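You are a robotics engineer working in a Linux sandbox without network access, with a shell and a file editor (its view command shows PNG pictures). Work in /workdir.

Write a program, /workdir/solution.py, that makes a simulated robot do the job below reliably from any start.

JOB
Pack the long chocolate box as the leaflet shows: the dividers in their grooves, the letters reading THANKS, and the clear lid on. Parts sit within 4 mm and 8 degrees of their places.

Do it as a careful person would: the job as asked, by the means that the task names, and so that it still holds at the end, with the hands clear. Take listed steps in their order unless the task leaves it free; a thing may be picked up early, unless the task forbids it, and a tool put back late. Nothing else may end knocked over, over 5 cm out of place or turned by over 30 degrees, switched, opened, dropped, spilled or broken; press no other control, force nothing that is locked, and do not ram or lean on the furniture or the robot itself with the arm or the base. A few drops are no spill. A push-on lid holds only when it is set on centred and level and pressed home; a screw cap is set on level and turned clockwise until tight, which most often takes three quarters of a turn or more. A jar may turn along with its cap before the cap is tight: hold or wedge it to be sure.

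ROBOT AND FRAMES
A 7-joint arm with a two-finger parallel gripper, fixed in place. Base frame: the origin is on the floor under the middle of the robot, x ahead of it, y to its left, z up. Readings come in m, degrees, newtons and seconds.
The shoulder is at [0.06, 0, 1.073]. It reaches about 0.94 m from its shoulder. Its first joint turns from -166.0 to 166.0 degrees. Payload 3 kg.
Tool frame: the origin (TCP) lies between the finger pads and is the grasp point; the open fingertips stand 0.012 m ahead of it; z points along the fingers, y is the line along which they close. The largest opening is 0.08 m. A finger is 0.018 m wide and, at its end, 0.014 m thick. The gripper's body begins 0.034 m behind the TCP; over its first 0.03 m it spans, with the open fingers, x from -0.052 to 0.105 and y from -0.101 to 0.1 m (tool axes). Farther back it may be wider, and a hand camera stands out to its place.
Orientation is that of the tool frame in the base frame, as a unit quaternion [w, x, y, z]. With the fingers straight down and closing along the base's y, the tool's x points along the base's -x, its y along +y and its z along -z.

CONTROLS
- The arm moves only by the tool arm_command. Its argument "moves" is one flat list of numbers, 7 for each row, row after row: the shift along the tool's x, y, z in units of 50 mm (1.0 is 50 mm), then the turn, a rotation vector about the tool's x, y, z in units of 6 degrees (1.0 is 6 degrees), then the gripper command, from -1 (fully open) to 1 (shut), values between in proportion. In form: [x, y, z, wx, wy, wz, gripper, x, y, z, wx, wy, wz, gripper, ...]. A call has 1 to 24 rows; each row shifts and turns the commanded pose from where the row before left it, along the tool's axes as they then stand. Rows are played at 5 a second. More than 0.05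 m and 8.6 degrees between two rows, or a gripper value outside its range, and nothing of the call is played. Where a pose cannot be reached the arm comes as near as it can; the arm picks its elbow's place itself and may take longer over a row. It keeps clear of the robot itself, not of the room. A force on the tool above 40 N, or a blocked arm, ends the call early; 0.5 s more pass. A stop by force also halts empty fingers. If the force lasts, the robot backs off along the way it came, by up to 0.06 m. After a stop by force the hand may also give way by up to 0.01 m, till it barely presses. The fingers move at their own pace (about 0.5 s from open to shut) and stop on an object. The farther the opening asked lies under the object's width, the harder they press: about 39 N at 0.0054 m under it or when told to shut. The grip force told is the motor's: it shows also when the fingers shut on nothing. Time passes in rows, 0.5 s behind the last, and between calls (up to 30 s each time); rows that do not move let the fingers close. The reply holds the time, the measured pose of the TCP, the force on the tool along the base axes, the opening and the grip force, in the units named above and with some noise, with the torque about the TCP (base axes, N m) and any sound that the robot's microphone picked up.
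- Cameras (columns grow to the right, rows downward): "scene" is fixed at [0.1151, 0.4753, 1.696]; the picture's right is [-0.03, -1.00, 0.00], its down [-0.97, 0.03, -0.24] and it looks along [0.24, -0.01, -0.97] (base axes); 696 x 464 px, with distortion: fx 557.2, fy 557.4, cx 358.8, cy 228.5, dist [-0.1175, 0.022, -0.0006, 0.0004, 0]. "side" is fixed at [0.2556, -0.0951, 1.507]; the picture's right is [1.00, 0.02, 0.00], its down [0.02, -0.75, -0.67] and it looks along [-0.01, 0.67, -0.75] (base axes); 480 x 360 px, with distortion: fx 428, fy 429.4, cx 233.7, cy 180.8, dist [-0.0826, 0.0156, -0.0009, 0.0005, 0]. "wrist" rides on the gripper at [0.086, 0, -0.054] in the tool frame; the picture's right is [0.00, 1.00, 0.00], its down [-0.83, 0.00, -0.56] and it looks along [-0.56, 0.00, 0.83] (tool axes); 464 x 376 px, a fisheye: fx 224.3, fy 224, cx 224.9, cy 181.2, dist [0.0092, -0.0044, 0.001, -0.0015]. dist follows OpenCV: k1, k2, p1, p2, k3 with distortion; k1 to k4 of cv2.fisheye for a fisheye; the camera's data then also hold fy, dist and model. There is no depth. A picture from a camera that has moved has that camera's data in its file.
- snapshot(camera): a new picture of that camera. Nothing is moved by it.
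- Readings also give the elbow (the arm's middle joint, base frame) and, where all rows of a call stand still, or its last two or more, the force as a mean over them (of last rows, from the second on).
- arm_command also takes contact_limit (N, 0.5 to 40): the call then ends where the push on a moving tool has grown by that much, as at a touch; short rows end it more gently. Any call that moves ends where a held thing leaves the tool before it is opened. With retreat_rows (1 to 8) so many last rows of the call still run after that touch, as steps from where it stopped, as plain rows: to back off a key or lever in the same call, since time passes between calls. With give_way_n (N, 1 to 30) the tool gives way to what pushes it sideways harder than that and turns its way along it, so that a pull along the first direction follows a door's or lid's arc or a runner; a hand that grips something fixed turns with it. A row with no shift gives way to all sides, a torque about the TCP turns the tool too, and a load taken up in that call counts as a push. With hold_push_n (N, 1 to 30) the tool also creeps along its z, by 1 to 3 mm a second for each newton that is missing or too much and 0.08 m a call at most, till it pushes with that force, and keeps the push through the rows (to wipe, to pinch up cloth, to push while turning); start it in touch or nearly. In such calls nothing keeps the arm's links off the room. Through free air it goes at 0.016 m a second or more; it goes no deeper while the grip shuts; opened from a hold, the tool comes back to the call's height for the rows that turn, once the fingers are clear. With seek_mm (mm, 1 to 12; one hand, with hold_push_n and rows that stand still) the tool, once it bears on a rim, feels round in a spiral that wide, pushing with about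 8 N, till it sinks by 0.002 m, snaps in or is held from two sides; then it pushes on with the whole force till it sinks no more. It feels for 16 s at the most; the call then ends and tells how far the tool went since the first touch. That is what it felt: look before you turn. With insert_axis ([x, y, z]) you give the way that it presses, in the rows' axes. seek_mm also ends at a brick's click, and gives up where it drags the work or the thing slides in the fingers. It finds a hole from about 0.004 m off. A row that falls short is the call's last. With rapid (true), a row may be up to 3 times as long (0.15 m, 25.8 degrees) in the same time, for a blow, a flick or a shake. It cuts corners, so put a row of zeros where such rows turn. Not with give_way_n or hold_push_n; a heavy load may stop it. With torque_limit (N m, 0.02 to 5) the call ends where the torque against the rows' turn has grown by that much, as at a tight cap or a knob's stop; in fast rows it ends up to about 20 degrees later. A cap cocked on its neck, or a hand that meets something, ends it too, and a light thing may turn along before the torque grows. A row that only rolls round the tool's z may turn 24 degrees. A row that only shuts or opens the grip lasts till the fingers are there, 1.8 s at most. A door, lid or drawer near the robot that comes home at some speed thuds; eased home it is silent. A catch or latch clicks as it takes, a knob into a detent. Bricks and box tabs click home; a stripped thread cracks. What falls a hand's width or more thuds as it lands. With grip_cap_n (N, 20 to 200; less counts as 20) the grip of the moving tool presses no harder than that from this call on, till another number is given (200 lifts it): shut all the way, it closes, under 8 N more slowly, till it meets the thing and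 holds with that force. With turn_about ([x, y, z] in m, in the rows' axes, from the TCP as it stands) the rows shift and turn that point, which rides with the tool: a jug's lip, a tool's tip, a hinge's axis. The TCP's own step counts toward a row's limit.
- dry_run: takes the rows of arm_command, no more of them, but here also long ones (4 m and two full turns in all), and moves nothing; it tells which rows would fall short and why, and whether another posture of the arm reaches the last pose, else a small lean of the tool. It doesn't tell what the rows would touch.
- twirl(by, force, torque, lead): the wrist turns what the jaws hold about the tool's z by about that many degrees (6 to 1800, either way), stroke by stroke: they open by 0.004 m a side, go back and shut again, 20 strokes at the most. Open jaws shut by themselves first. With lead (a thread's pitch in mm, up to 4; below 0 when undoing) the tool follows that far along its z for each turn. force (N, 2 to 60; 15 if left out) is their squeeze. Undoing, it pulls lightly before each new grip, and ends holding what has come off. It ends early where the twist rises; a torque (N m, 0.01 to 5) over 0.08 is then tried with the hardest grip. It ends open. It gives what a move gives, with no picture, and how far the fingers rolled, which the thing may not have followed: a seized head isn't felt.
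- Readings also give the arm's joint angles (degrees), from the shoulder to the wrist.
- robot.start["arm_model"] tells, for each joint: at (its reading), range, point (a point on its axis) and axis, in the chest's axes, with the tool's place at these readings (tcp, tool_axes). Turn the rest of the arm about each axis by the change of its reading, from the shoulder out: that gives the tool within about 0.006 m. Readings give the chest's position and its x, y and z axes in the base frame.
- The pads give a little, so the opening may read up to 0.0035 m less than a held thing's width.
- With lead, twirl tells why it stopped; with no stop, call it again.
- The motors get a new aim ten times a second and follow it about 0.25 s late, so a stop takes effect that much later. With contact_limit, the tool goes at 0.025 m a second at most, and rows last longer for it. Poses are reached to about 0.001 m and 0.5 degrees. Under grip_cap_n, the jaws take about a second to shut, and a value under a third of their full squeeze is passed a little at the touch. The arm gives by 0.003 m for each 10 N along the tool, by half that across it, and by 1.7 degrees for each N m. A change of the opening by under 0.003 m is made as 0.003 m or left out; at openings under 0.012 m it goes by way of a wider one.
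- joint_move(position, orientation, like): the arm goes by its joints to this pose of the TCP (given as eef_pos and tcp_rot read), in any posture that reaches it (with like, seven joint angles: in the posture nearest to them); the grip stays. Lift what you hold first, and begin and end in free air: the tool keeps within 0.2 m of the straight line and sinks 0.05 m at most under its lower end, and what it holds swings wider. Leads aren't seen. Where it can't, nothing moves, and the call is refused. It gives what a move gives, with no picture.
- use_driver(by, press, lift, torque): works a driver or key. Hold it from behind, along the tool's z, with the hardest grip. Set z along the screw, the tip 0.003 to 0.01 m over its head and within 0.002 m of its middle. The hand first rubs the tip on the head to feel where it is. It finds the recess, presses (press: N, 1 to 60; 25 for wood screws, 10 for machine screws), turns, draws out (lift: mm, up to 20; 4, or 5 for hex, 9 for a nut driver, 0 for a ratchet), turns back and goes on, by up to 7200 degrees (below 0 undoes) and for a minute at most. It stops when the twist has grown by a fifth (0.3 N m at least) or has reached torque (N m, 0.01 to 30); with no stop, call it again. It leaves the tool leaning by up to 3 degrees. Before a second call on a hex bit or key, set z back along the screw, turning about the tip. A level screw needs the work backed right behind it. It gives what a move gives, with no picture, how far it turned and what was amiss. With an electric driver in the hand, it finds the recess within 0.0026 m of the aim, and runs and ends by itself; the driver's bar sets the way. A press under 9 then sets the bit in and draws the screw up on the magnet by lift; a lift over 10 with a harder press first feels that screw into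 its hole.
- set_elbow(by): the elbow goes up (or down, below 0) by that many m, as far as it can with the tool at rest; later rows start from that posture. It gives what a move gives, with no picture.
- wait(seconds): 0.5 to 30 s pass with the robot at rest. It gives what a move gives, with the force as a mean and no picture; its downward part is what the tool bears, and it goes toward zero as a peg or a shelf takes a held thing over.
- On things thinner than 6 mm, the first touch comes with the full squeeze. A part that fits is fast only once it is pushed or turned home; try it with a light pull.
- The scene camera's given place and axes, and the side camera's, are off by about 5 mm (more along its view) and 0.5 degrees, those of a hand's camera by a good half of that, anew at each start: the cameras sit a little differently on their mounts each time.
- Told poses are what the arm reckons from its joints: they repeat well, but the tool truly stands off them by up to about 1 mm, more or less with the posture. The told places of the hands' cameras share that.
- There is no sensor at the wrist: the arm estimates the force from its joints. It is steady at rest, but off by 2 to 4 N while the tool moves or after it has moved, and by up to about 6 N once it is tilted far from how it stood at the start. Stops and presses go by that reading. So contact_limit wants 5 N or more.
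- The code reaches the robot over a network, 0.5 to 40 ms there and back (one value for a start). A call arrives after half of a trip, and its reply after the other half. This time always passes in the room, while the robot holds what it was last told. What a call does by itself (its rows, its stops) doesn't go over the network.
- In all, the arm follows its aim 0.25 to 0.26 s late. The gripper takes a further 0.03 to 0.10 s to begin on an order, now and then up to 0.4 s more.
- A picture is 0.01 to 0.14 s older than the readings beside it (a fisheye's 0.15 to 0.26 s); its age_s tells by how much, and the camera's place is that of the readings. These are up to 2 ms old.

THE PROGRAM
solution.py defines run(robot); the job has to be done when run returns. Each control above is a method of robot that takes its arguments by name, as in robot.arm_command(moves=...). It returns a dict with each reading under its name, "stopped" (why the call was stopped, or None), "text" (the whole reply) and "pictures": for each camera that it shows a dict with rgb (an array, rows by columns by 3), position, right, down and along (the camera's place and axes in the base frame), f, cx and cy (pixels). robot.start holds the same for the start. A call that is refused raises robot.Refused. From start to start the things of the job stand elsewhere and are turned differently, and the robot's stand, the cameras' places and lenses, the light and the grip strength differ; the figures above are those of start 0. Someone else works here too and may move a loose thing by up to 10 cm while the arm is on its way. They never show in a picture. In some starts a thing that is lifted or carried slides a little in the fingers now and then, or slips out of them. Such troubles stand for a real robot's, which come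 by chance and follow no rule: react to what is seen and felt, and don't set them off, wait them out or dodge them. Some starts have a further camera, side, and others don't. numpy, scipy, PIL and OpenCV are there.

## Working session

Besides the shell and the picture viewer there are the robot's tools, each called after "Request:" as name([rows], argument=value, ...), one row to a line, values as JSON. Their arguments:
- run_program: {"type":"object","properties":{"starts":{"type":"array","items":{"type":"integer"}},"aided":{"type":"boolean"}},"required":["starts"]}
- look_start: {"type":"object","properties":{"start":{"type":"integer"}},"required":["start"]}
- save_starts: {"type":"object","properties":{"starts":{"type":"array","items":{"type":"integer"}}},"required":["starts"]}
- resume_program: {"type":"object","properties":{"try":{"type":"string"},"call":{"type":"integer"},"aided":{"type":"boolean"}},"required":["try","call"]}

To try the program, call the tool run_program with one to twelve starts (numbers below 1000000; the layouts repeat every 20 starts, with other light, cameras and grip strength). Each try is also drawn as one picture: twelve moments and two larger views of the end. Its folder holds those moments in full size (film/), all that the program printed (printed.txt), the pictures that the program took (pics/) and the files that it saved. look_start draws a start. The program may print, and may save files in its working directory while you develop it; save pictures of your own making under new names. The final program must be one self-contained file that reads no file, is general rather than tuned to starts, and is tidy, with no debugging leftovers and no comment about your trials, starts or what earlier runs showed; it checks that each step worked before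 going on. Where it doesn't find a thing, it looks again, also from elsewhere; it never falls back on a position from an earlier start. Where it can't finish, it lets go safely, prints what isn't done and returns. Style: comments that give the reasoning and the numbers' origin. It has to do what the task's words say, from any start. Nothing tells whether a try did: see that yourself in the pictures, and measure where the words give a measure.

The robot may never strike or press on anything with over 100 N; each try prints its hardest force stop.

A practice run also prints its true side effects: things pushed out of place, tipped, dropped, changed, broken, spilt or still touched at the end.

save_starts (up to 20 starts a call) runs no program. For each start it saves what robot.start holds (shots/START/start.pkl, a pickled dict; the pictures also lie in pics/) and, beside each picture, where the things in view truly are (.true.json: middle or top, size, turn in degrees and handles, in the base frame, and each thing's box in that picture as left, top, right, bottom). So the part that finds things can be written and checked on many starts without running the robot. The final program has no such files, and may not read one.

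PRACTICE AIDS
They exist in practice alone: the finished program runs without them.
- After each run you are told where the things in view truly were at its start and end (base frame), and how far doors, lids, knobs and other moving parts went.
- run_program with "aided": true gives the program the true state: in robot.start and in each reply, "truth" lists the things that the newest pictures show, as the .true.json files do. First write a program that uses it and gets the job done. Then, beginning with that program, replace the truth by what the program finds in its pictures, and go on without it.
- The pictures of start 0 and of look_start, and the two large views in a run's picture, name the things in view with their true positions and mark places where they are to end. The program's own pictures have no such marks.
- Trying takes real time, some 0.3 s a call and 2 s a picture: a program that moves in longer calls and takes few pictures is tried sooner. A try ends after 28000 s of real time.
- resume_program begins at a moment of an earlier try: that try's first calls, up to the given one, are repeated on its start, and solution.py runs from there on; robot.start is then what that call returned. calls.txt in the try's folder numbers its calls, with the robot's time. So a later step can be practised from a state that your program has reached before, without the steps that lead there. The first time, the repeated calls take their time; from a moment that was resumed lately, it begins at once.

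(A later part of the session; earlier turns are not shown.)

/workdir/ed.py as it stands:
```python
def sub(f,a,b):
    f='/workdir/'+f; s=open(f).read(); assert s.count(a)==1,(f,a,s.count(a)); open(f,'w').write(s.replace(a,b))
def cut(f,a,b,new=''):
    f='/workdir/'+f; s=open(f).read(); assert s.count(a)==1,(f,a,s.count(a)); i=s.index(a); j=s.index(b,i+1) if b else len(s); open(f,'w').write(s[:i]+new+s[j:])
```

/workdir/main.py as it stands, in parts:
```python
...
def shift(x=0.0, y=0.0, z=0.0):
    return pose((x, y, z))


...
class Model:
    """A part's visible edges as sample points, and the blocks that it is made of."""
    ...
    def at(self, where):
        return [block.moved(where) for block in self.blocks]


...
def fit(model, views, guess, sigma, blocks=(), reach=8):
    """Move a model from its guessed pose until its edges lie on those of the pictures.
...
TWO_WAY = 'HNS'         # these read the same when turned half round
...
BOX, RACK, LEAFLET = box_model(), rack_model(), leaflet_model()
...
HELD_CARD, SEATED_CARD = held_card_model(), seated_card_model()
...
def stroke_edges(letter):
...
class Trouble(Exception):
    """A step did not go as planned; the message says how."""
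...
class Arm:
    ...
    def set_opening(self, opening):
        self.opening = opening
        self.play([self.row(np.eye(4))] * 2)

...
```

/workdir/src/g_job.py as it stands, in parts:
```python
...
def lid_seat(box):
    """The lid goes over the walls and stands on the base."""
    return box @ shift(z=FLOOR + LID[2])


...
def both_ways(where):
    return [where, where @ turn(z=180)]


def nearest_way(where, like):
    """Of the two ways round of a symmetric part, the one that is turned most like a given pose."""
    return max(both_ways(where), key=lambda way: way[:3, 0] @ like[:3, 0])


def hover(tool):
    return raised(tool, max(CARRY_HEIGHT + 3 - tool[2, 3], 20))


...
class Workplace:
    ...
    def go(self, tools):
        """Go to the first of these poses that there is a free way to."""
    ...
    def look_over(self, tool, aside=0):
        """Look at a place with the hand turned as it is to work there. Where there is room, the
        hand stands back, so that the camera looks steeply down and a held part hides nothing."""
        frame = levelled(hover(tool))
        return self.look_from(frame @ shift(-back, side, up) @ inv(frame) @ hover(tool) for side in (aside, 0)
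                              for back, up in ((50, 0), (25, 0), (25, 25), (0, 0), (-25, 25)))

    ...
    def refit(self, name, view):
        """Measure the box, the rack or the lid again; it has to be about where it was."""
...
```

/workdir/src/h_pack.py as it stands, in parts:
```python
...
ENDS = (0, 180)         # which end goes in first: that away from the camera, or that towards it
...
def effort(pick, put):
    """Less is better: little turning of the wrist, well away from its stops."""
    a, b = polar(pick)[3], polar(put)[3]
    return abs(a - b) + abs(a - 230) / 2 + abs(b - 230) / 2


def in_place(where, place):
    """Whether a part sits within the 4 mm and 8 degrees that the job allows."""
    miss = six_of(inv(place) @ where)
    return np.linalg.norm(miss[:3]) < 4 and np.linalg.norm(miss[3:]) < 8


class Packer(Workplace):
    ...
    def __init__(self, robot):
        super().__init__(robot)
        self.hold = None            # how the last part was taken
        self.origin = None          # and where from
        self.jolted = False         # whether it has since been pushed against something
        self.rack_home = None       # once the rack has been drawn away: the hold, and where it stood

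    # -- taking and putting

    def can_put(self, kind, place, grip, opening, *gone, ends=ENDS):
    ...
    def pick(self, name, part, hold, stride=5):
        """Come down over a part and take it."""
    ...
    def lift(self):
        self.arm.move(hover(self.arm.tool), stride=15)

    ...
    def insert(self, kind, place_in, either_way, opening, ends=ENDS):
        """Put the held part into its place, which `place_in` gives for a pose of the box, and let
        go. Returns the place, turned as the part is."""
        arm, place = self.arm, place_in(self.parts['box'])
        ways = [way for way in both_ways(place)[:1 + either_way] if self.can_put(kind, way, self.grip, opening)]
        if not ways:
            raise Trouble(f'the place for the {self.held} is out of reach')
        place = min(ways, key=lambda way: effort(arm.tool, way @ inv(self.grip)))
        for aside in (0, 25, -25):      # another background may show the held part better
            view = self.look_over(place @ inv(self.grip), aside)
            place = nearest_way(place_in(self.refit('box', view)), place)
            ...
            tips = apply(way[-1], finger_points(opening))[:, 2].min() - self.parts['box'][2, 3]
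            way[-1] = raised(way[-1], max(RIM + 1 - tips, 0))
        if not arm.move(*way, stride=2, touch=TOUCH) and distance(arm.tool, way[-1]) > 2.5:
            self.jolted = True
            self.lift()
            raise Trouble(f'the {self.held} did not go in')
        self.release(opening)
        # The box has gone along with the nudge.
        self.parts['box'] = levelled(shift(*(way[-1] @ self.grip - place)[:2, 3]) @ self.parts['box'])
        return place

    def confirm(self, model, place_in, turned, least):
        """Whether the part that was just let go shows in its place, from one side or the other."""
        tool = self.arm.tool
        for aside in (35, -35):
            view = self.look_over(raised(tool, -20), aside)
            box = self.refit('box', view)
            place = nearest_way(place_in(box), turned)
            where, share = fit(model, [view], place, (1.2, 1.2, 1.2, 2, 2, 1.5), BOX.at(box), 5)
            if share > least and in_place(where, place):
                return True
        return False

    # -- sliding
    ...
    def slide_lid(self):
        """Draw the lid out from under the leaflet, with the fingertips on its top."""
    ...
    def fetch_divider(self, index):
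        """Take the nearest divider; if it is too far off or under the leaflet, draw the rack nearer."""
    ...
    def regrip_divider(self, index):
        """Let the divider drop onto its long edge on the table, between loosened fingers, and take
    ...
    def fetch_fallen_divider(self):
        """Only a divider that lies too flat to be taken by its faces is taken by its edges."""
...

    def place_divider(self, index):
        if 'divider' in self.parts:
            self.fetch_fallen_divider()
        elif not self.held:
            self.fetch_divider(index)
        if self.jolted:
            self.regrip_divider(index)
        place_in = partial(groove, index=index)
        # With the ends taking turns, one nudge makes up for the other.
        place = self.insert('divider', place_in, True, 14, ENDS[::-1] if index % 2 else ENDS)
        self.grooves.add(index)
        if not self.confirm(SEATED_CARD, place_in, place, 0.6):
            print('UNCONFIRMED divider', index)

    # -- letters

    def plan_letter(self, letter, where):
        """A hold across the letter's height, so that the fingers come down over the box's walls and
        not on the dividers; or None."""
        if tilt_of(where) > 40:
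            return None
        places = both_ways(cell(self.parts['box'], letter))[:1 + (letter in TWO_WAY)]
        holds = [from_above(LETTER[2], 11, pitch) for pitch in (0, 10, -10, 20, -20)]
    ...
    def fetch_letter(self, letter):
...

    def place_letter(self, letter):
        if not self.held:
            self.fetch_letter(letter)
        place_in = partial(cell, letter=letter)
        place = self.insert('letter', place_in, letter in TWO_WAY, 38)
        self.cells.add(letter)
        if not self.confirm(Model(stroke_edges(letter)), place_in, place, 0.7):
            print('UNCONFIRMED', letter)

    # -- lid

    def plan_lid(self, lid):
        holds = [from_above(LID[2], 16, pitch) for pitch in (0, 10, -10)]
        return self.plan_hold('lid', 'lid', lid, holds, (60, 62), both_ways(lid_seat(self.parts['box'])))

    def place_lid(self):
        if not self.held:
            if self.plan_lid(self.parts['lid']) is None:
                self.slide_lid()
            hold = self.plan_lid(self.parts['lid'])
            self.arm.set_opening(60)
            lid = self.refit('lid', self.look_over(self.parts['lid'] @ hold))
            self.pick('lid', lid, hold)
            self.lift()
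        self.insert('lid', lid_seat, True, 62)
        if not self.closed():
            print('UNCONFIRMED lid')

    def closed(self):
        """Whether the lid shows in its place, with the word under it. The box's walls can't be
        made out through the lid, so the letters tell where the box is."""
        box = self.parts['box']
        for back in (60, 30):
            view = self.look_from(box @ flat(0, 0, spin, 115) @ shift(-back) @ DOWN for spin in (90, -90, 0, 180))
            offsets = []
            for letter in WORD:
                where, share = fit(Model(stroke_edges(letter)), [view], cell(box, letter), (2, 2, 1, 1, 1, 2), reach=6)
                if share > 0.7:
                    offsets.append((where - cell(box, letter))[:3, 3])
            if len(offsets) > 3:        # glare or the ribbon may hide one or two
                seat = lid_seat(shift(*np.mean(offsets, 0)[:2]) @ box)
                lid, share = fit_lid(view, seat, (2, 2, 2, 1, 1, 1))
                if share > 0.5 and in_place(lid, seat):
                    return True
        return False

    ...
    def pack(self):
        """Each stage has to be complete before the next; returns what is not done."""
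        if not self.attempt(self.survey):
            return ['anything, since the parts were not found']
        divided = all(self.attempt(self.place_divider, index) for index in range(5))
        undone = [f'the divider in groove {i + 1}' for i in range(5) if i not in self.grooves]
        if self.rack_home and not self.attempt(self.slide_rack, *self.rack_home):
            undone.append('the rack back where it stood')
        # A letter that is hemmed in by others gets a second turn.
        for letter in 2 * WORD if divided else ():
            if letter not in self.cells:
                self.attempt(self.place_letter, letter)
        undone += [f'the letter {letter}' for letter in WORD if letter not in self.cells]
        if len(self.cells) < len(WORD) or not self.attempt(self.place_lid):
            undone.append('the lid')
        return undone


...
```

```bash
cd /workdir && cat src/f_arm.py; cat build.py; cat dev/log.py; cat dev/ldrop.py; ls dev runs | head -80
```

```text
# ------------------------------------------------------------------------------------------ arm

class Trouble(Exception):
    """A step did not go as planned; the message says how."""


class Slipped(Trouble):
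    """The held part has left the fingers."""


def polar(tool):
    """A tool pose as (radius, azimuth, height, spin, pitch, roll). The spin is the heading of the
    tool's x less the azimuth. The last joint can't go round: it leaves out spins of 25 to 80."""
    heading, pitch, roll = Rotation.from_matrix((tool @ DOWN)[:3, :3]).as_euler('ZYX', degrees=True)
    towards = azimuth(tool[:3, 3])
    return np.array([np.linalg.norm((tool[:3, 3] - SHOULDER)[:2]), towards, tool[2, 3],
                     (heading - towards - 52) % 360 + 52, -pitch, roll])


def from_polar(radius, towards, height, spin, pitch, roll):
    return (flat(*SHOULDER[:2], towards) @ flat(radius, 0, spin, height) @ DOWN @ turn(y=pitch) @ turn(x=roll))


def wrist_of(tool):
    """The wrist's centre: 207 mm behind the TCP and 88 mm off the tool's axis, on the robot's side."""
    behind = apply(tool, (0, 0, -207))
    inward = SHOULDER - behind
    inward -= tool[:3, 2] * (inward @ tool[:3, 2])
    return behind + 88 * inward / np.linalg.norm(inward)


def in_reach(tool):
    """A quick test, with the links of the arm's model: 327 and 393 mm. Folded, they put the wrist
    205 mm from the shoulder; the hand tips outward by 33 degrees past the forearm at the most."""
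    radius, towards, _, spin, _, _ = polar(tool)
    wrist = wrist_of(tool) - SHOULDER
    span = np.linalg.norm(wrist)
    if not (205 < span < 712 and 85 < spin < 380):
        return False
    forearm = 12 + np.degrees(np.arccos((393 ** 2 + span ** 2 - 327 ** 2) / (2 * 393 * span)) - np.arcsin(wrist[2] / span))
    dip = np.degrees(np.arccos(tool[:3, 2] @ flat(0, 0, towards)[:3, 0]))
    # The hand has to stay 100 mm from the middle of the robot's base.
    return dip > forearm - 28 and (
        radius > 300 or np.linalg.norm(apply(tool, HAND)[:, :2] - SHOULDER[:2], axis=1).min() > 100)


# What stands out behind the fingers: the body, the camera on its bracket, and the flange.
HAND = np.vstack([Block((-34, -101, -110), (34, 101, -34)).surface(12),
                  Block((-52, -45, -90), (105, 45, -34)).surface(12),
                  Block((-50, -50, -260), (50, 50, -110)).surface(35)])
# The wrist and the end of the forearm, around the wrist's centre: x points away from the robot.
FOREARM = Block((-200, -130, -60), (60, 130, 60)).surface(30)


@lru_cache(None)
def finger_points(opening):
    return np.vstack([block.surface(6) for block in hand_blocks(opening)[1:]])


class Surroundings:
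    """What the hand has to keep clear of: low things, the tall leaflet, and the parts being worked
    on, which only the fingers may come near."""

    def __init__(self, low=(), tall=(), worked=()):
        self.low, self.tall, self.worked = low, tall, worked

    def clear(self, tool, opening, held=None):
        body, fingers = apply(tool, HAND), apply(tool, finger_points(opening))
        points = np.vstack([body, fingers] + ([held.moved(tool).surface(10)] if held else []))
        wrist = wrist_of(tool)
        forearm = apply(flat(*wrist[:2], azimuth(wrist), wrist[2]), FOREARM)
        # The leaflet is given more room than the rest, since it is only measured from afar.
        tests = ((self.low, points[points[:, 2] < 50], 2), (self.worked, body[body[:, 2] < 50], 2),
                 (self.tall, np.vstack([points, forearm]), 7))
        return fingers[:, 2].min() > 1 and body[:, 2].min() > 6 and all(
            block.gap(near).min(initial=99) > room for blocks, near, room in tests for block in blocks)


GRIP_FORCE = 20         # N, the gentlest grip there is: the parts are card, chocolate and thin plastic
EMPTY = 0.7             # the opening of shut fingers reads 0.2, and 1.5 on a divider
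CARRY_HEIGHT = 72       # of the TCP; what it holds then passes 12 mm over the tallest loose part


class Arm:
    """Moves the tool to poses. It ends some 0.5 mm off the commanded one; about half of such a miss
    lasts and half is chance, so the next move takes out half of it."""

    def __init__(self, robot):
        self.robot, self.opening = robot, 80
        self.read(robot.start)
        self.origin = self.tool         # where the next move is reckoned from

    def read(self, reply):
        w, x, y, z = reply['tcp_rot']
        self.tool = pose(np.multiply(reply['eef_pos'], 1000) - (0, 0, TABLE_HEIGHT),
                         Rotation.from_quat([x, y, z, w]).as_matrix())
        self.width, self.force = 1000 * reply['grip_width'], np.array(reply['force'])

    def row(self, change):
        six = six_of(change)
        return [*six[:3] / 50, *six[3:] / 6, 1 - self.opening / 40]

    def play(self, rows, **limits):
        """Play rows; returns why the arm stopped short, or None."""
        for first in range(0, len(rows), 24):
            try:
                reply = self.robot.arm_command(moves=[float(x) for row in rows[first:first + 24] for x in row],
                                               grip_cap_n=GRIP_FORCE, **limits)
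            except self.robot.Refused as refusal:
                raise Trouble(f'the arm refused: {refusal}') from refusal
            self.read(reply)
            if reply['stopped']:
                self.origin = self.tool
                return reply['stopped']
        return None

    def move(self, *goals, stride=45, touch=None):
        """Go straight from goal to goal, by `stride` mm a row. With `touch` (N) the move ends at a
        contact, and then returns False."""
        rows, here = [], self.origin
        for goal in goals:
            start, six = here, six_of(inv(here) @ goal)
            count = int(max(np.linalg.norm(six[:3]) / stride, np.linalg.norm(six[3:]) / min(8, stride))) + 1
            for i in range(count):
                there = start @ step(six * (i + 1) / count)
                rows.append(self.row(inv(here) @ there))
                here = there
        stopped = self.play(rows + [self.row(np.eye(4))], **({'contact_limit': touch} if touch else {}))
        if 'left the tool' in (stopped or '') or self.opening == 0 and self.width < EMPTY:
            raise Slipped('the part slipped out of the fingers')
        if stopped and not (touch and 'as much as was asked' in stopped):
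            raise Trouble(f'the arm stopped: {stopped}')
        if not stopped and distance(self.tool, here) > 8:
            self.origin = self.tool
            raise Trouble('the arm fell short')
        if not stopped:
            self.origin = here @ step(six_of(inv(here) @ self.tool) / 2)
        return not stopped

    def set_opening(self, opening):
        self.opening = opening
        self.play([self.row(np.eye(4))] * 2)

    def accepts(self, goals):
        """Whether the arm itself finds the whole way in reach."""
        rows = [self.row(inv(a) @ b) for a, b in zip([self.tool, *goals], goals)]
        try:
            return not self.robot.dry_run(moves=[float(x) for row in rows for x in row]).get('would fall short')
        except self.robot.Refused:
            return False

    def routes(self, goal, around, held=None):
        """Free ways to a pose, the lowest first. They swing round the shoulder, so that the last
        joint never has to pass its stop, and draw in towards the robot where the leaflet is near."""
        start, end = polar(self.tool), polar(goal)
        end[1] = start[1] + wrap(end[1] - start[1])
        for height, inward in ((CARRY_HEIGHT, 0), (CARRY_HEIGHT, 50), (100, 0), (100, 100), (140, 50),
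                               (140, 150), (220, 100), (330, 0)):
            corners = [start, start.copy(), start.copy(), end.copy(), end.copy(), end]
            for corner in corners[1:-1]:
                corner[2] = max(corner[2], height)
            for corner in corners[2:-2]:
                corner[0] = max(corner[0] - inward, 300 if inward else 0)
            way = []
            for a, b in zip(corners, corners[1:]):
                units = np.abs(b - a) * (1 / 60, a[0] / 57.3 / 60, 1 / 120, 1 / 21, 1 / 15, 1 / 15)
                count = int(np.ceil(np.linalg.norm(units) - 0.02))
                way += [from_polar(*(a + (b - a) * (i + 1) / count)) for i in range(count)]
            if all(around.clear(tool, self.opening, held) for tool in way):
                yield way or [goal]

    def way_to(self, goal, around, held=None):
        return next((way for way in self.routes(goal, around, held)
                     if self.accepts(way[::-1][::len(way) // 24 + 1][::-1])), None)

import glob,sys
src=''.join(open(f).read() for f in sorted(glob.glob('/workdir/src/[a-y]_*.py')))
open('/workdir/main.py','w').write(src.rstrip()+'\n')
extra=''.join('\n\n'+open(f'/workdir/dev/{n}.py').read() for n in sys.argv[1:])
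if len(sys.argv)>1 or 'def run(' in src: open('/workdir/solution.py','w').write(src.rstrip()+'\n'+extra)
import pickle as _pk, traceback as _tb, copy as _cp
_LOG=[]; _N=[0]; _CALL=[0]
_look=Workplace.look
def _lk(self,*a,**k):
    v=_look(self,*a,**k); _N[0]+=1; v.number=_N[0]; v.opening=self.arm.width; v.gain=np.median(v.rgb[100:250,100:350].reshape(-1,3)/np.maximum(v.picture['rgb'][100:250,100:350].reshape(-1,3),1),0); return v
Workplace.look=_lk
_mv=Arm.move
def _move(self,*g,**k):
    try: return _mv(self,*g,**k)
    finally:
        with open('trace.txt','a') as o: o.write(f"      miss {six_of(inv(g[-1])@self.tool).round(1)}\n")
Arm.move=_move
_fit=fit
def fit(model,views,guess,sigma,blocks=(),reach=8):
    vs=[(v.number,v.opening,v.mount.copy(),v.gain) for v in views]
    r=_fit(model,views,guess,sigma,blocks,reach)
    _LOG.append(dict(model=dict(model.__dict__,blocks=[(b.frame,b.half) for b in model.blocks]),views=vs,guess=guess,sigma=sigma,blocks=[(b.frame,b.half) for b in blocks],reach=reach,out=r,caller='/'.join(f.name for f in _tb.extract_stack()[-4:-1])))
    return r
_STATE=[]
_att=Packer.attempt
def attempt(self,action,*a):
    _STATE.append(dict(call=_CALL[0],what=(action.__name__,*a),parts=dict(self.parts),grooves=set(self.grooves),cells=set(self.cells),slots=set(self.slots),mount=self.mount,tool=self.arm.tool,bare=self.bare,centre=self.centre))
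    return _att(self,action,*a)
Packer.attempt=attempt
_run=run
class _R:
    def __init__(s,r): s._r=r; s.start=r.start; s.Refused=r.Refused
    def __getattr__(s,n):
        def f(**k):
            r=getattr(s._r,n)(**k); _CALL[0]+=1
            with open('trace.txt','a') as o:
                o.write(f"{_CALL[0]} pic{_N[0]+(n=='snapshot')} {n} {'/'.join(f.name for f in _tb.extract_stack()[7:-1] if f.name not in ('attempt','_move','play','_lk','look','<genexpr>'))} rows={len(k.get('moves',[]))//7} t={r.get('time_s')} p={r.get('eef_pos')} f={r.get('force')} w={r.get('grip_width')} {r.get('stopped') or ''} {r['text'][:200] if r.get('would fall short') else ''} {r.get('sound') or r.get('sounds') or ''}\n")
            return r
        return f
def run(robot):
    np.set_printoptions(suppress=True,linewidth=200)
    open('trace.txt','w').close()
    try: _run(_R(robot))
    finally: _pk.dump(_LOG,open('fits.pkl','wb')); _pk.dump(_STATE,open('state.pkl','wb'))
_NAME=dict(zip(WORD,['pink','yellow','green','blue','orange','purple']))
def _run(robot):
    p=Packer(robot); arm=p.arm; p.attempt(p.survey); out=[]
    rng=np.random.default_rng(int(abs(p.parts['box'][0,3])*10))
    for i in range(5): p.attempt(p.place_divider,i)
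    try:
      for k,letter in enumerate(rng.permutation(list(WORD))):
        letter=str(letter); what='rack' if k in(1,4) else 'box'
        try:
            p.fetch_letter(letter)
            at=(p.parts['rack']@shift(rng.uniform(-30,30),-50 if k==1 else 50) if what=='rack' else p.parts['box']@shift({0:-85,2:-28,3:28,5:85}[k]+rng.uniform(-10,10),rng.uniform(-20,20)))[:2,3]
            p.go(flat(*at,azimuth(at)+s,80)@DOWN for s in rng.uniform(120,330,8))
            d=rng.normal(size=2)*6; arm.opening=44
            arm.play([arm.row(shift(*d))]*2+[arm.row(np.eye(4))]*2); arm.origin=arm.tool; p.held=None; arm.set_opening(80); arm.move(raised(arm.tool,15))
            views=list(islice(p.close_views(np.r_[at,10]),4))
            T=[t for t in robot.snapshot(camera='wrist')['truth'] if t['name'].startswith(_NAME[letter])]
            if T: print(letter,what,apply(inv(p.parts[what]),np.array(T[0]['centre'])*1e3-(0,0,720)).round(),T[0].get('tilt'))
            out.append(dict(letter=letter,what=what,at=at,views=[(v.picture,v.mount) for v in views],truth=T,parts=dict(p.parts)))
        except Trouble as t:
            print(k,t); p.release(80)
    finally: _pk.dump(out,open('ldrops.pkl','wb'))
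dev:
drops.py
exp.py
exp1.py
ins.py
ldrop.py
lean.py
log.py
pinch.py
reach.py
rec.py
snap.py
step.py

runs:
002_start6
003_start0
004_start0
005_start0
008_start13
008_start21
008_start22
008_start23
008_start25
008_start32
008_start49
008_start54
008_start6
008_start8
009_start4
010_start4
011_start4
011_start7
012_start4
013_start4
013_start7
014_start3
014_start6
014_start7
014_start8
015_start3
016_start100
016_start101
016_start102
016_start103
016_start105
016_start109
016_start110
016_start111
017_start100
017_start102
017_start105
017_start109
017_start112
017_start113
017_start114
017_start115
018_start105
019_start115
020_start105
020_start115
020_start116
020_start117
020_start118
020_start119
021_start117
022_start117
023_start117
024_start104
024_start106
024_start116
024_start119
025_start104
025_start106
025_start116
025_start119
026_start116
026_start119
027_start104
027_start106
```

```bash
cd /workdir && cp -r src src_v5 && cat ed.py && cat rp.py && cat lib_dev.py && cat drops_lib.py && cat tr.sh ls.py
```

```text
def sub(f,a,b):
    f='/workdir/'+f; s=open(f).read(); assert s.count(a)==1,(f,a,s.count(a)); open(f,'w').write(s.replace(a,b))
def cut(f,a,b,new=''):
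    f='/workdir/'+f; s=open(f).read(); assert s.count(a)==1,(f,a,s.count(a)); i=s.index(a); j=s.index(b,i+1) if b else len(s); open(f,'w').write(s[:i]+new+s[j:])
from lib_dev import *
import main as M
from main import *
np.set_printoptions(suppress=True,linewidth=200)
class Run:
    def __init__(s,d):
        s.d=glob.glob(f'/workdir/runs/{d}*')[0]; s.P=pics(s.d); f=glob.glob(s.d+'/**/fits.pkl',recursive=True); s.F=pickle.load(open(f[0],'rb')) if f else []
    def view(s,t):
        v=View(s.P[t[0]],t[1],t[2],t[3]); v.number=t[0]; return v
    def get(s,i):
        f=s.F[i]; B=lambda l:[Block(-h,h,fr) for fr,h in l]
        m=Model.__new__(Model); m.__dict__.update(f['model']); m.blocks=B(m.blocks)
        return m,[s.view(t) for t in f['views']],f['guess'],f['sigma'],B(f['blocks']),f['reach']
    def list(s,a=0,b=None):
        for i,f in list(enumerate(s.F))[a:b]: print(i,f['caller'],[t[0] for t in f['views']],len(f['model']['points']),round(f['out'][1],2),six_of(inv(f['guess'])@f['out'][0]).round(1),'z',f['out'][0][2,3].round(1))
def overlay(m,v,W,blocks=(),k=3,pad=25,size=None):
    im=up(v.rgb.clip(0,255).astype(np.uint8),k).copy()
    i,px,n,sl=edge_profiles(m,v,W,blocks,2)
    if len(i):
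        off,f=nearest_edges(sl,2)
        for p,o,ok in zip(px,off,f): cv2.circle(im,(int((p[0]+.5)*k*16-8),int((p[1]+.5)*k*16-8)),20,(0,255,0) if ok and abs(o)<.9 else (255,0,0),-1,cv2.LINE_AA,4)
    else: px=v.project(W[None,:3,3])
    if size:
        c=((px.min(0)+px.max(0))/2*k).astype(int); im=cv2.copyMakeBorder(im,size[1],size[1],size[0],size[0],0); im=im[c[1]+size[1]//2:c[1]+size[1]*3//2,c[0]+size[0]//2:c[0]+size[0]*3//2].copy()
    cv2.putText(im,str(getattr(v,'number','')),(4,16),0,.55,(255,255,0),1)
    return im
def shows(r,idx,k=2.5,size=(800,500),cols=2):
    ims=[]
    for i in idx:
        m,vs,g,s,b,_=r.get(i); ims.append(overlay(m,vs[-1],r.F[i]['out'][0],b,k,size=size))
    save('a.png',grid(ims,cols))
class FakeArm:
    opening=80
def packer(parts,**k):
    p=Packer.__new__(Packer); p.arm=FakeArm(); p.parts=Parts(parts); p.grooves=set(); p.cells=set(); p.slots=set(range(5)); p.held=p.grip=None; p.__dict__.update(k); return p
def state(d,i):
    s=pickle.load(open(glob.glob(f'/workdir/runs/{d}*')[0]+'/state.pkl','rb'))
    if i is None: return [(k,x['call'],x['what']) for k,x in enumerate(s)]
    s=dict(s[i]); p=packer(s.pop('parts'),**s); p.arm.tool=s['tool']; p.chart=Chart([],s['centre']); return p
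import pickle, json, numpy as np, cv2
def load(n): return pickle.load(open(f'/workdir/shots/{n}/start.pkl','rb'))
def truth(n,c='scene'): return json.load(open(f'/workdir/shots/{n}/pics/000_{c}.true.json'))['things']
def save(name,im): cv2.imwrite('/workdir/v/'+name,cv2.cvtColor(np.ascontiguousarray(im).astype(np.uint8),cv2.COLOR_RGB2BGR))
def up(im,k): return cv2.resize(im,None,fx=k,fy=k,interpolation=cv2.INTER_CUBIC)
from scipy.spatial.transform import Rotation as Rot
def Rq(q): return Rot.from_quat([q[1],q[2],q[3],q[0]]).as_matrix()
def grid(ims,n):
    ims=list(ims)
    while len(ims)%n: ims.append(np.zeros_like(ims[0]))
    return np.vstack([np.hstack(ims[i:i+n]) for i in range(0,len(ims),n)])
import glob,os
def rundir(k): return sorted(glob.glob(f'/workdir/runs/{k:03d}_*'))
def pics(d,cam='wrist'):
    out=[]
    for f in sorted(glob.glob(f'{d}/pics/*_{cam}.json'),key=lambda f:int(os.path.basename(f).split('_')[0])):
        p=json.load(open(f)); p={k:(np.array(v) if isinstance(v,list) else v) for k,v in p.items()}
        p['rgb']=cv2.imread(f[:-4]+'png')[...,::-1].copy(); p['n']=int(os.path.basename(f).split('_')[0]); out.append(p)
    return out
def alltruth(n):
    d={}
    for k in (n%20,n%20+20,n%20+40):
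        for c in ('scene','side','wrist'):
            for t in truth(k,c):
                if 'yaw' in t: d[(t['name'],tuple(t['centre']))]=t
    return list(d.values())
from rp import *
D=[]
for d in sorted(glob.glob('/workdir/runs/024_*')):
    for e in pickle.load(open(d+'/drops.pkl','rb')):
        e['t']=min(e['truth'],key=lambda t:np.hypot(*(np.array(t['centre'][:2])*1e3-e['at']))+(100 if abs(t['centre'][2]-.743)<.0005 and t.get('tilt',0)==0 and abs(wrap(2*(t['yaw']-heading_of(e['parts']['rack']))))<6 else 0))
        e['c']=np.array(e['t']['centre'])*1e3-(0,0,720)
        e['V']=[]
        for pic,m in e['views']:
            v=View(pic,80,m,1); v.balance(table_gain(v,v.tool[:2,3])); e['V'].append(v)
        D.append(e)
def crop(v,c,im=None,r=50,k=2):
    x,y=v.project(c[None])[0].astype(int); im=v.rgb if im is None else im
    im=cv2.copyMakeBorder(im.clip(0,255).astype(np.uint8),r,r,r,r,0); return up(im[y:y+2*r,x:x+2*r],k)
#!/bin/bash
# tr.sh run first last
grep -v dry_run /workdir/runs/$1/trace.txt | paste -sd' ' | sed 's/ \([0-9]* pic[0-9]\)/\n\1/g' | sed 's/arm_command //; s/  */ /g; s/rows=0 t=None.*//; s/place_[a-z]*\///; s/: the force on the tool changed by as much as was asked[^m]*mm[^m]*/ TOUCH /; s/look_over\/look_from/lo/; s/\/move//' | awk -v a=$2 -v b=$3 '$1>=a && $1<=b' | cut -c1-220
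import sys,re
from rp import *
# ls.py run [pattern] [a] [b]
r=Run(sys.argv[1]); pat=sys.argv[2] if len(sys.argv)>2 else ''
a,b=(int(x) for x in (sys.argv[3:]+['0','9999'][len(sys.argv[3:]):]))
for i,f in list(enumerate(r.F))[a:b]:
    c='/'.join(f['caller'].split('/')[-2:])
    if re.search(pat,c): print(i,c,'p'+','.join(str(t[0]) for t in f['views']),f"{f['out'][1]:.2f}",' '.join(f'{x:.1f}' for x in six_of(inv(f['guess'])@f['out'][0])))
```

```bash
cd /workdir && cat > /tmp/e.py <<'EOF'
from ed import *
f='src/h_pack.py'
sub(f,'''        self.rack_home = None       # once the rack has been drawn away: the hold, and where it stood
''','''        self.rack_home = None       # once the rack has been drawn away: the hold, and where it stood
        self.covered = False        # whether the lid has been put on
        self.doubts = set()         # the parts that were put in, but did not show in their places
''')
sub(f,'''        """Put the held part into its place, which `place_in` gives for a pose of the box, and let
        go. Returns the place, turned as the part is."""''','''        """Put the held part into its place, which `place_in` gives for a pose of the box, and let go."""''')
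sub(f,'''@ self.parts['box'])
        return place

    def confirm(self, model, place_in, turned, least):''','''@ self.parts['box'])

    def shows(self, model, place_in, least):''')
sub(f,'''            place = nearest_way(place_in(box), turned)
            where, share = fit(model, [view], place, (1.2, 1.2, 1.2, 2, 2, 1.5), BOX.at(box), 5)
            if share > least and in_place(where, place):
                return True
        return False
''','''            where, share = fit(model, [view], place_in(box), (1.2, 1.2, 1.2, 2, 2, 1.5), BOX.at(box), 5)
            if share > least and in_place(where, place_in(box)):
                return True
        return False

    def needs_redoing(self, label, shown):
        """A part that doesn't show in its place is put in anew, but only once: the doubt may be the camera's."""
        redo = not shown and label not in self.doubts
        (self.doubts.discard if shown else self.doubts.add)(label)
        return redo

    def take_out(self, name, place):
        """Take the last part out again, as it was let go. The step then has to begin anew."""
        origin, self.parts[name] = self.origin, place
        hold = min((shift(z=2) @ way @ self.hold for way in both_ways(np.eye(4))),
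                   key=lambda hold: effort(self.arm.tool, place @ hold))
        self.go([hover(place @ hold)])
        self.pick(name, place, hold)
        self.origin = origin
        self.lift()
        raise Trouble(f'the {name} did not show in its place')
''')
cut(f,'    def place_divider(self, index):','    # -- letters','''    def place_divider(self, index):
        place_in = partial(groove, index=index)
        if index not in self.grooves:
            if 'divider' in self.parts:
                self.fetch_fallen_divider()
            elif not self.held:
                self.fetch_divider(index)
            if self.jolted:
                self.regrip_divider(index)
            # With the ends taking turns, one nudge makes up for the other.
            self.insert('divider', place_in, True, 14, ENDS[::-1] if index % 2 else ENDS)
            self.grooves.add(index)
        if self.needs_redoing(f'divider {index + 1}', self.shows(SEATED_CARD, place_in, 0.6)):
            self.grooves.remove(index)
            self.take_out('divider', place_in(self.parts['box']))

''')
cut(f,'    def place_letter(self, letter):','    # -- lid','''    def place_letter(self, letter):
        place_in = partial(cell, letter=letter)
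        if letter not in self.cells:
            if not self.held:
                self.fetch_letter(letter)
            self.insert('letter', place_in, letter in TWO_WAY, 38)
            self.cells.add(letter)
        if self.needs_redoing(f'the letter {letter}', self.shows(Model(stroke_edges(letter)), place_in, 0.7)):
            self.cells.remove(letter)
            self.take_out(letter, place_in(self.parts['box']))

''')
cut(f,'    def place_lid(self):','    def closed(self):','''    def fetch_lid(self):
        if self.plan_lid(self.parts['lid']) is None:
            self.slide_lid()
        hold = self.plan_lid(self.parts['lid'])
        self.arm.set_opening(60)
        lid = self.refit('lid', self.look_over(self.parts['lid'] @ hold))
        self.pick('lid', lid, hold)
        self.lift()

    def place_lid(self):
        if not self.covered:
            if not self.held:
                self.fetch_lid()
            self.insert('lid', lid_seat, True, 62)
            self.covered = True
        if self.needs_redoing('the lid', self.closed()):
            self.covered = False
            self.take_out('lid', lid_seat(self.parts['box']))

''')
sub(f,"""        undone = [f'the divider in groove {i + 1}' for i in range(5) if i not in self.grooves]""","""        undone = [f'divider {i + 1}' for i in range(5) if i not in self.grooves]""")
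sub(f,"""        return undone
""","""        return undone + [f'the check of {label}' for label in sorted(self.doubts)]
""")
EOF
python /tmp/e.py && python build.py log && python -c "import solution"
```

```text
(no output)
```

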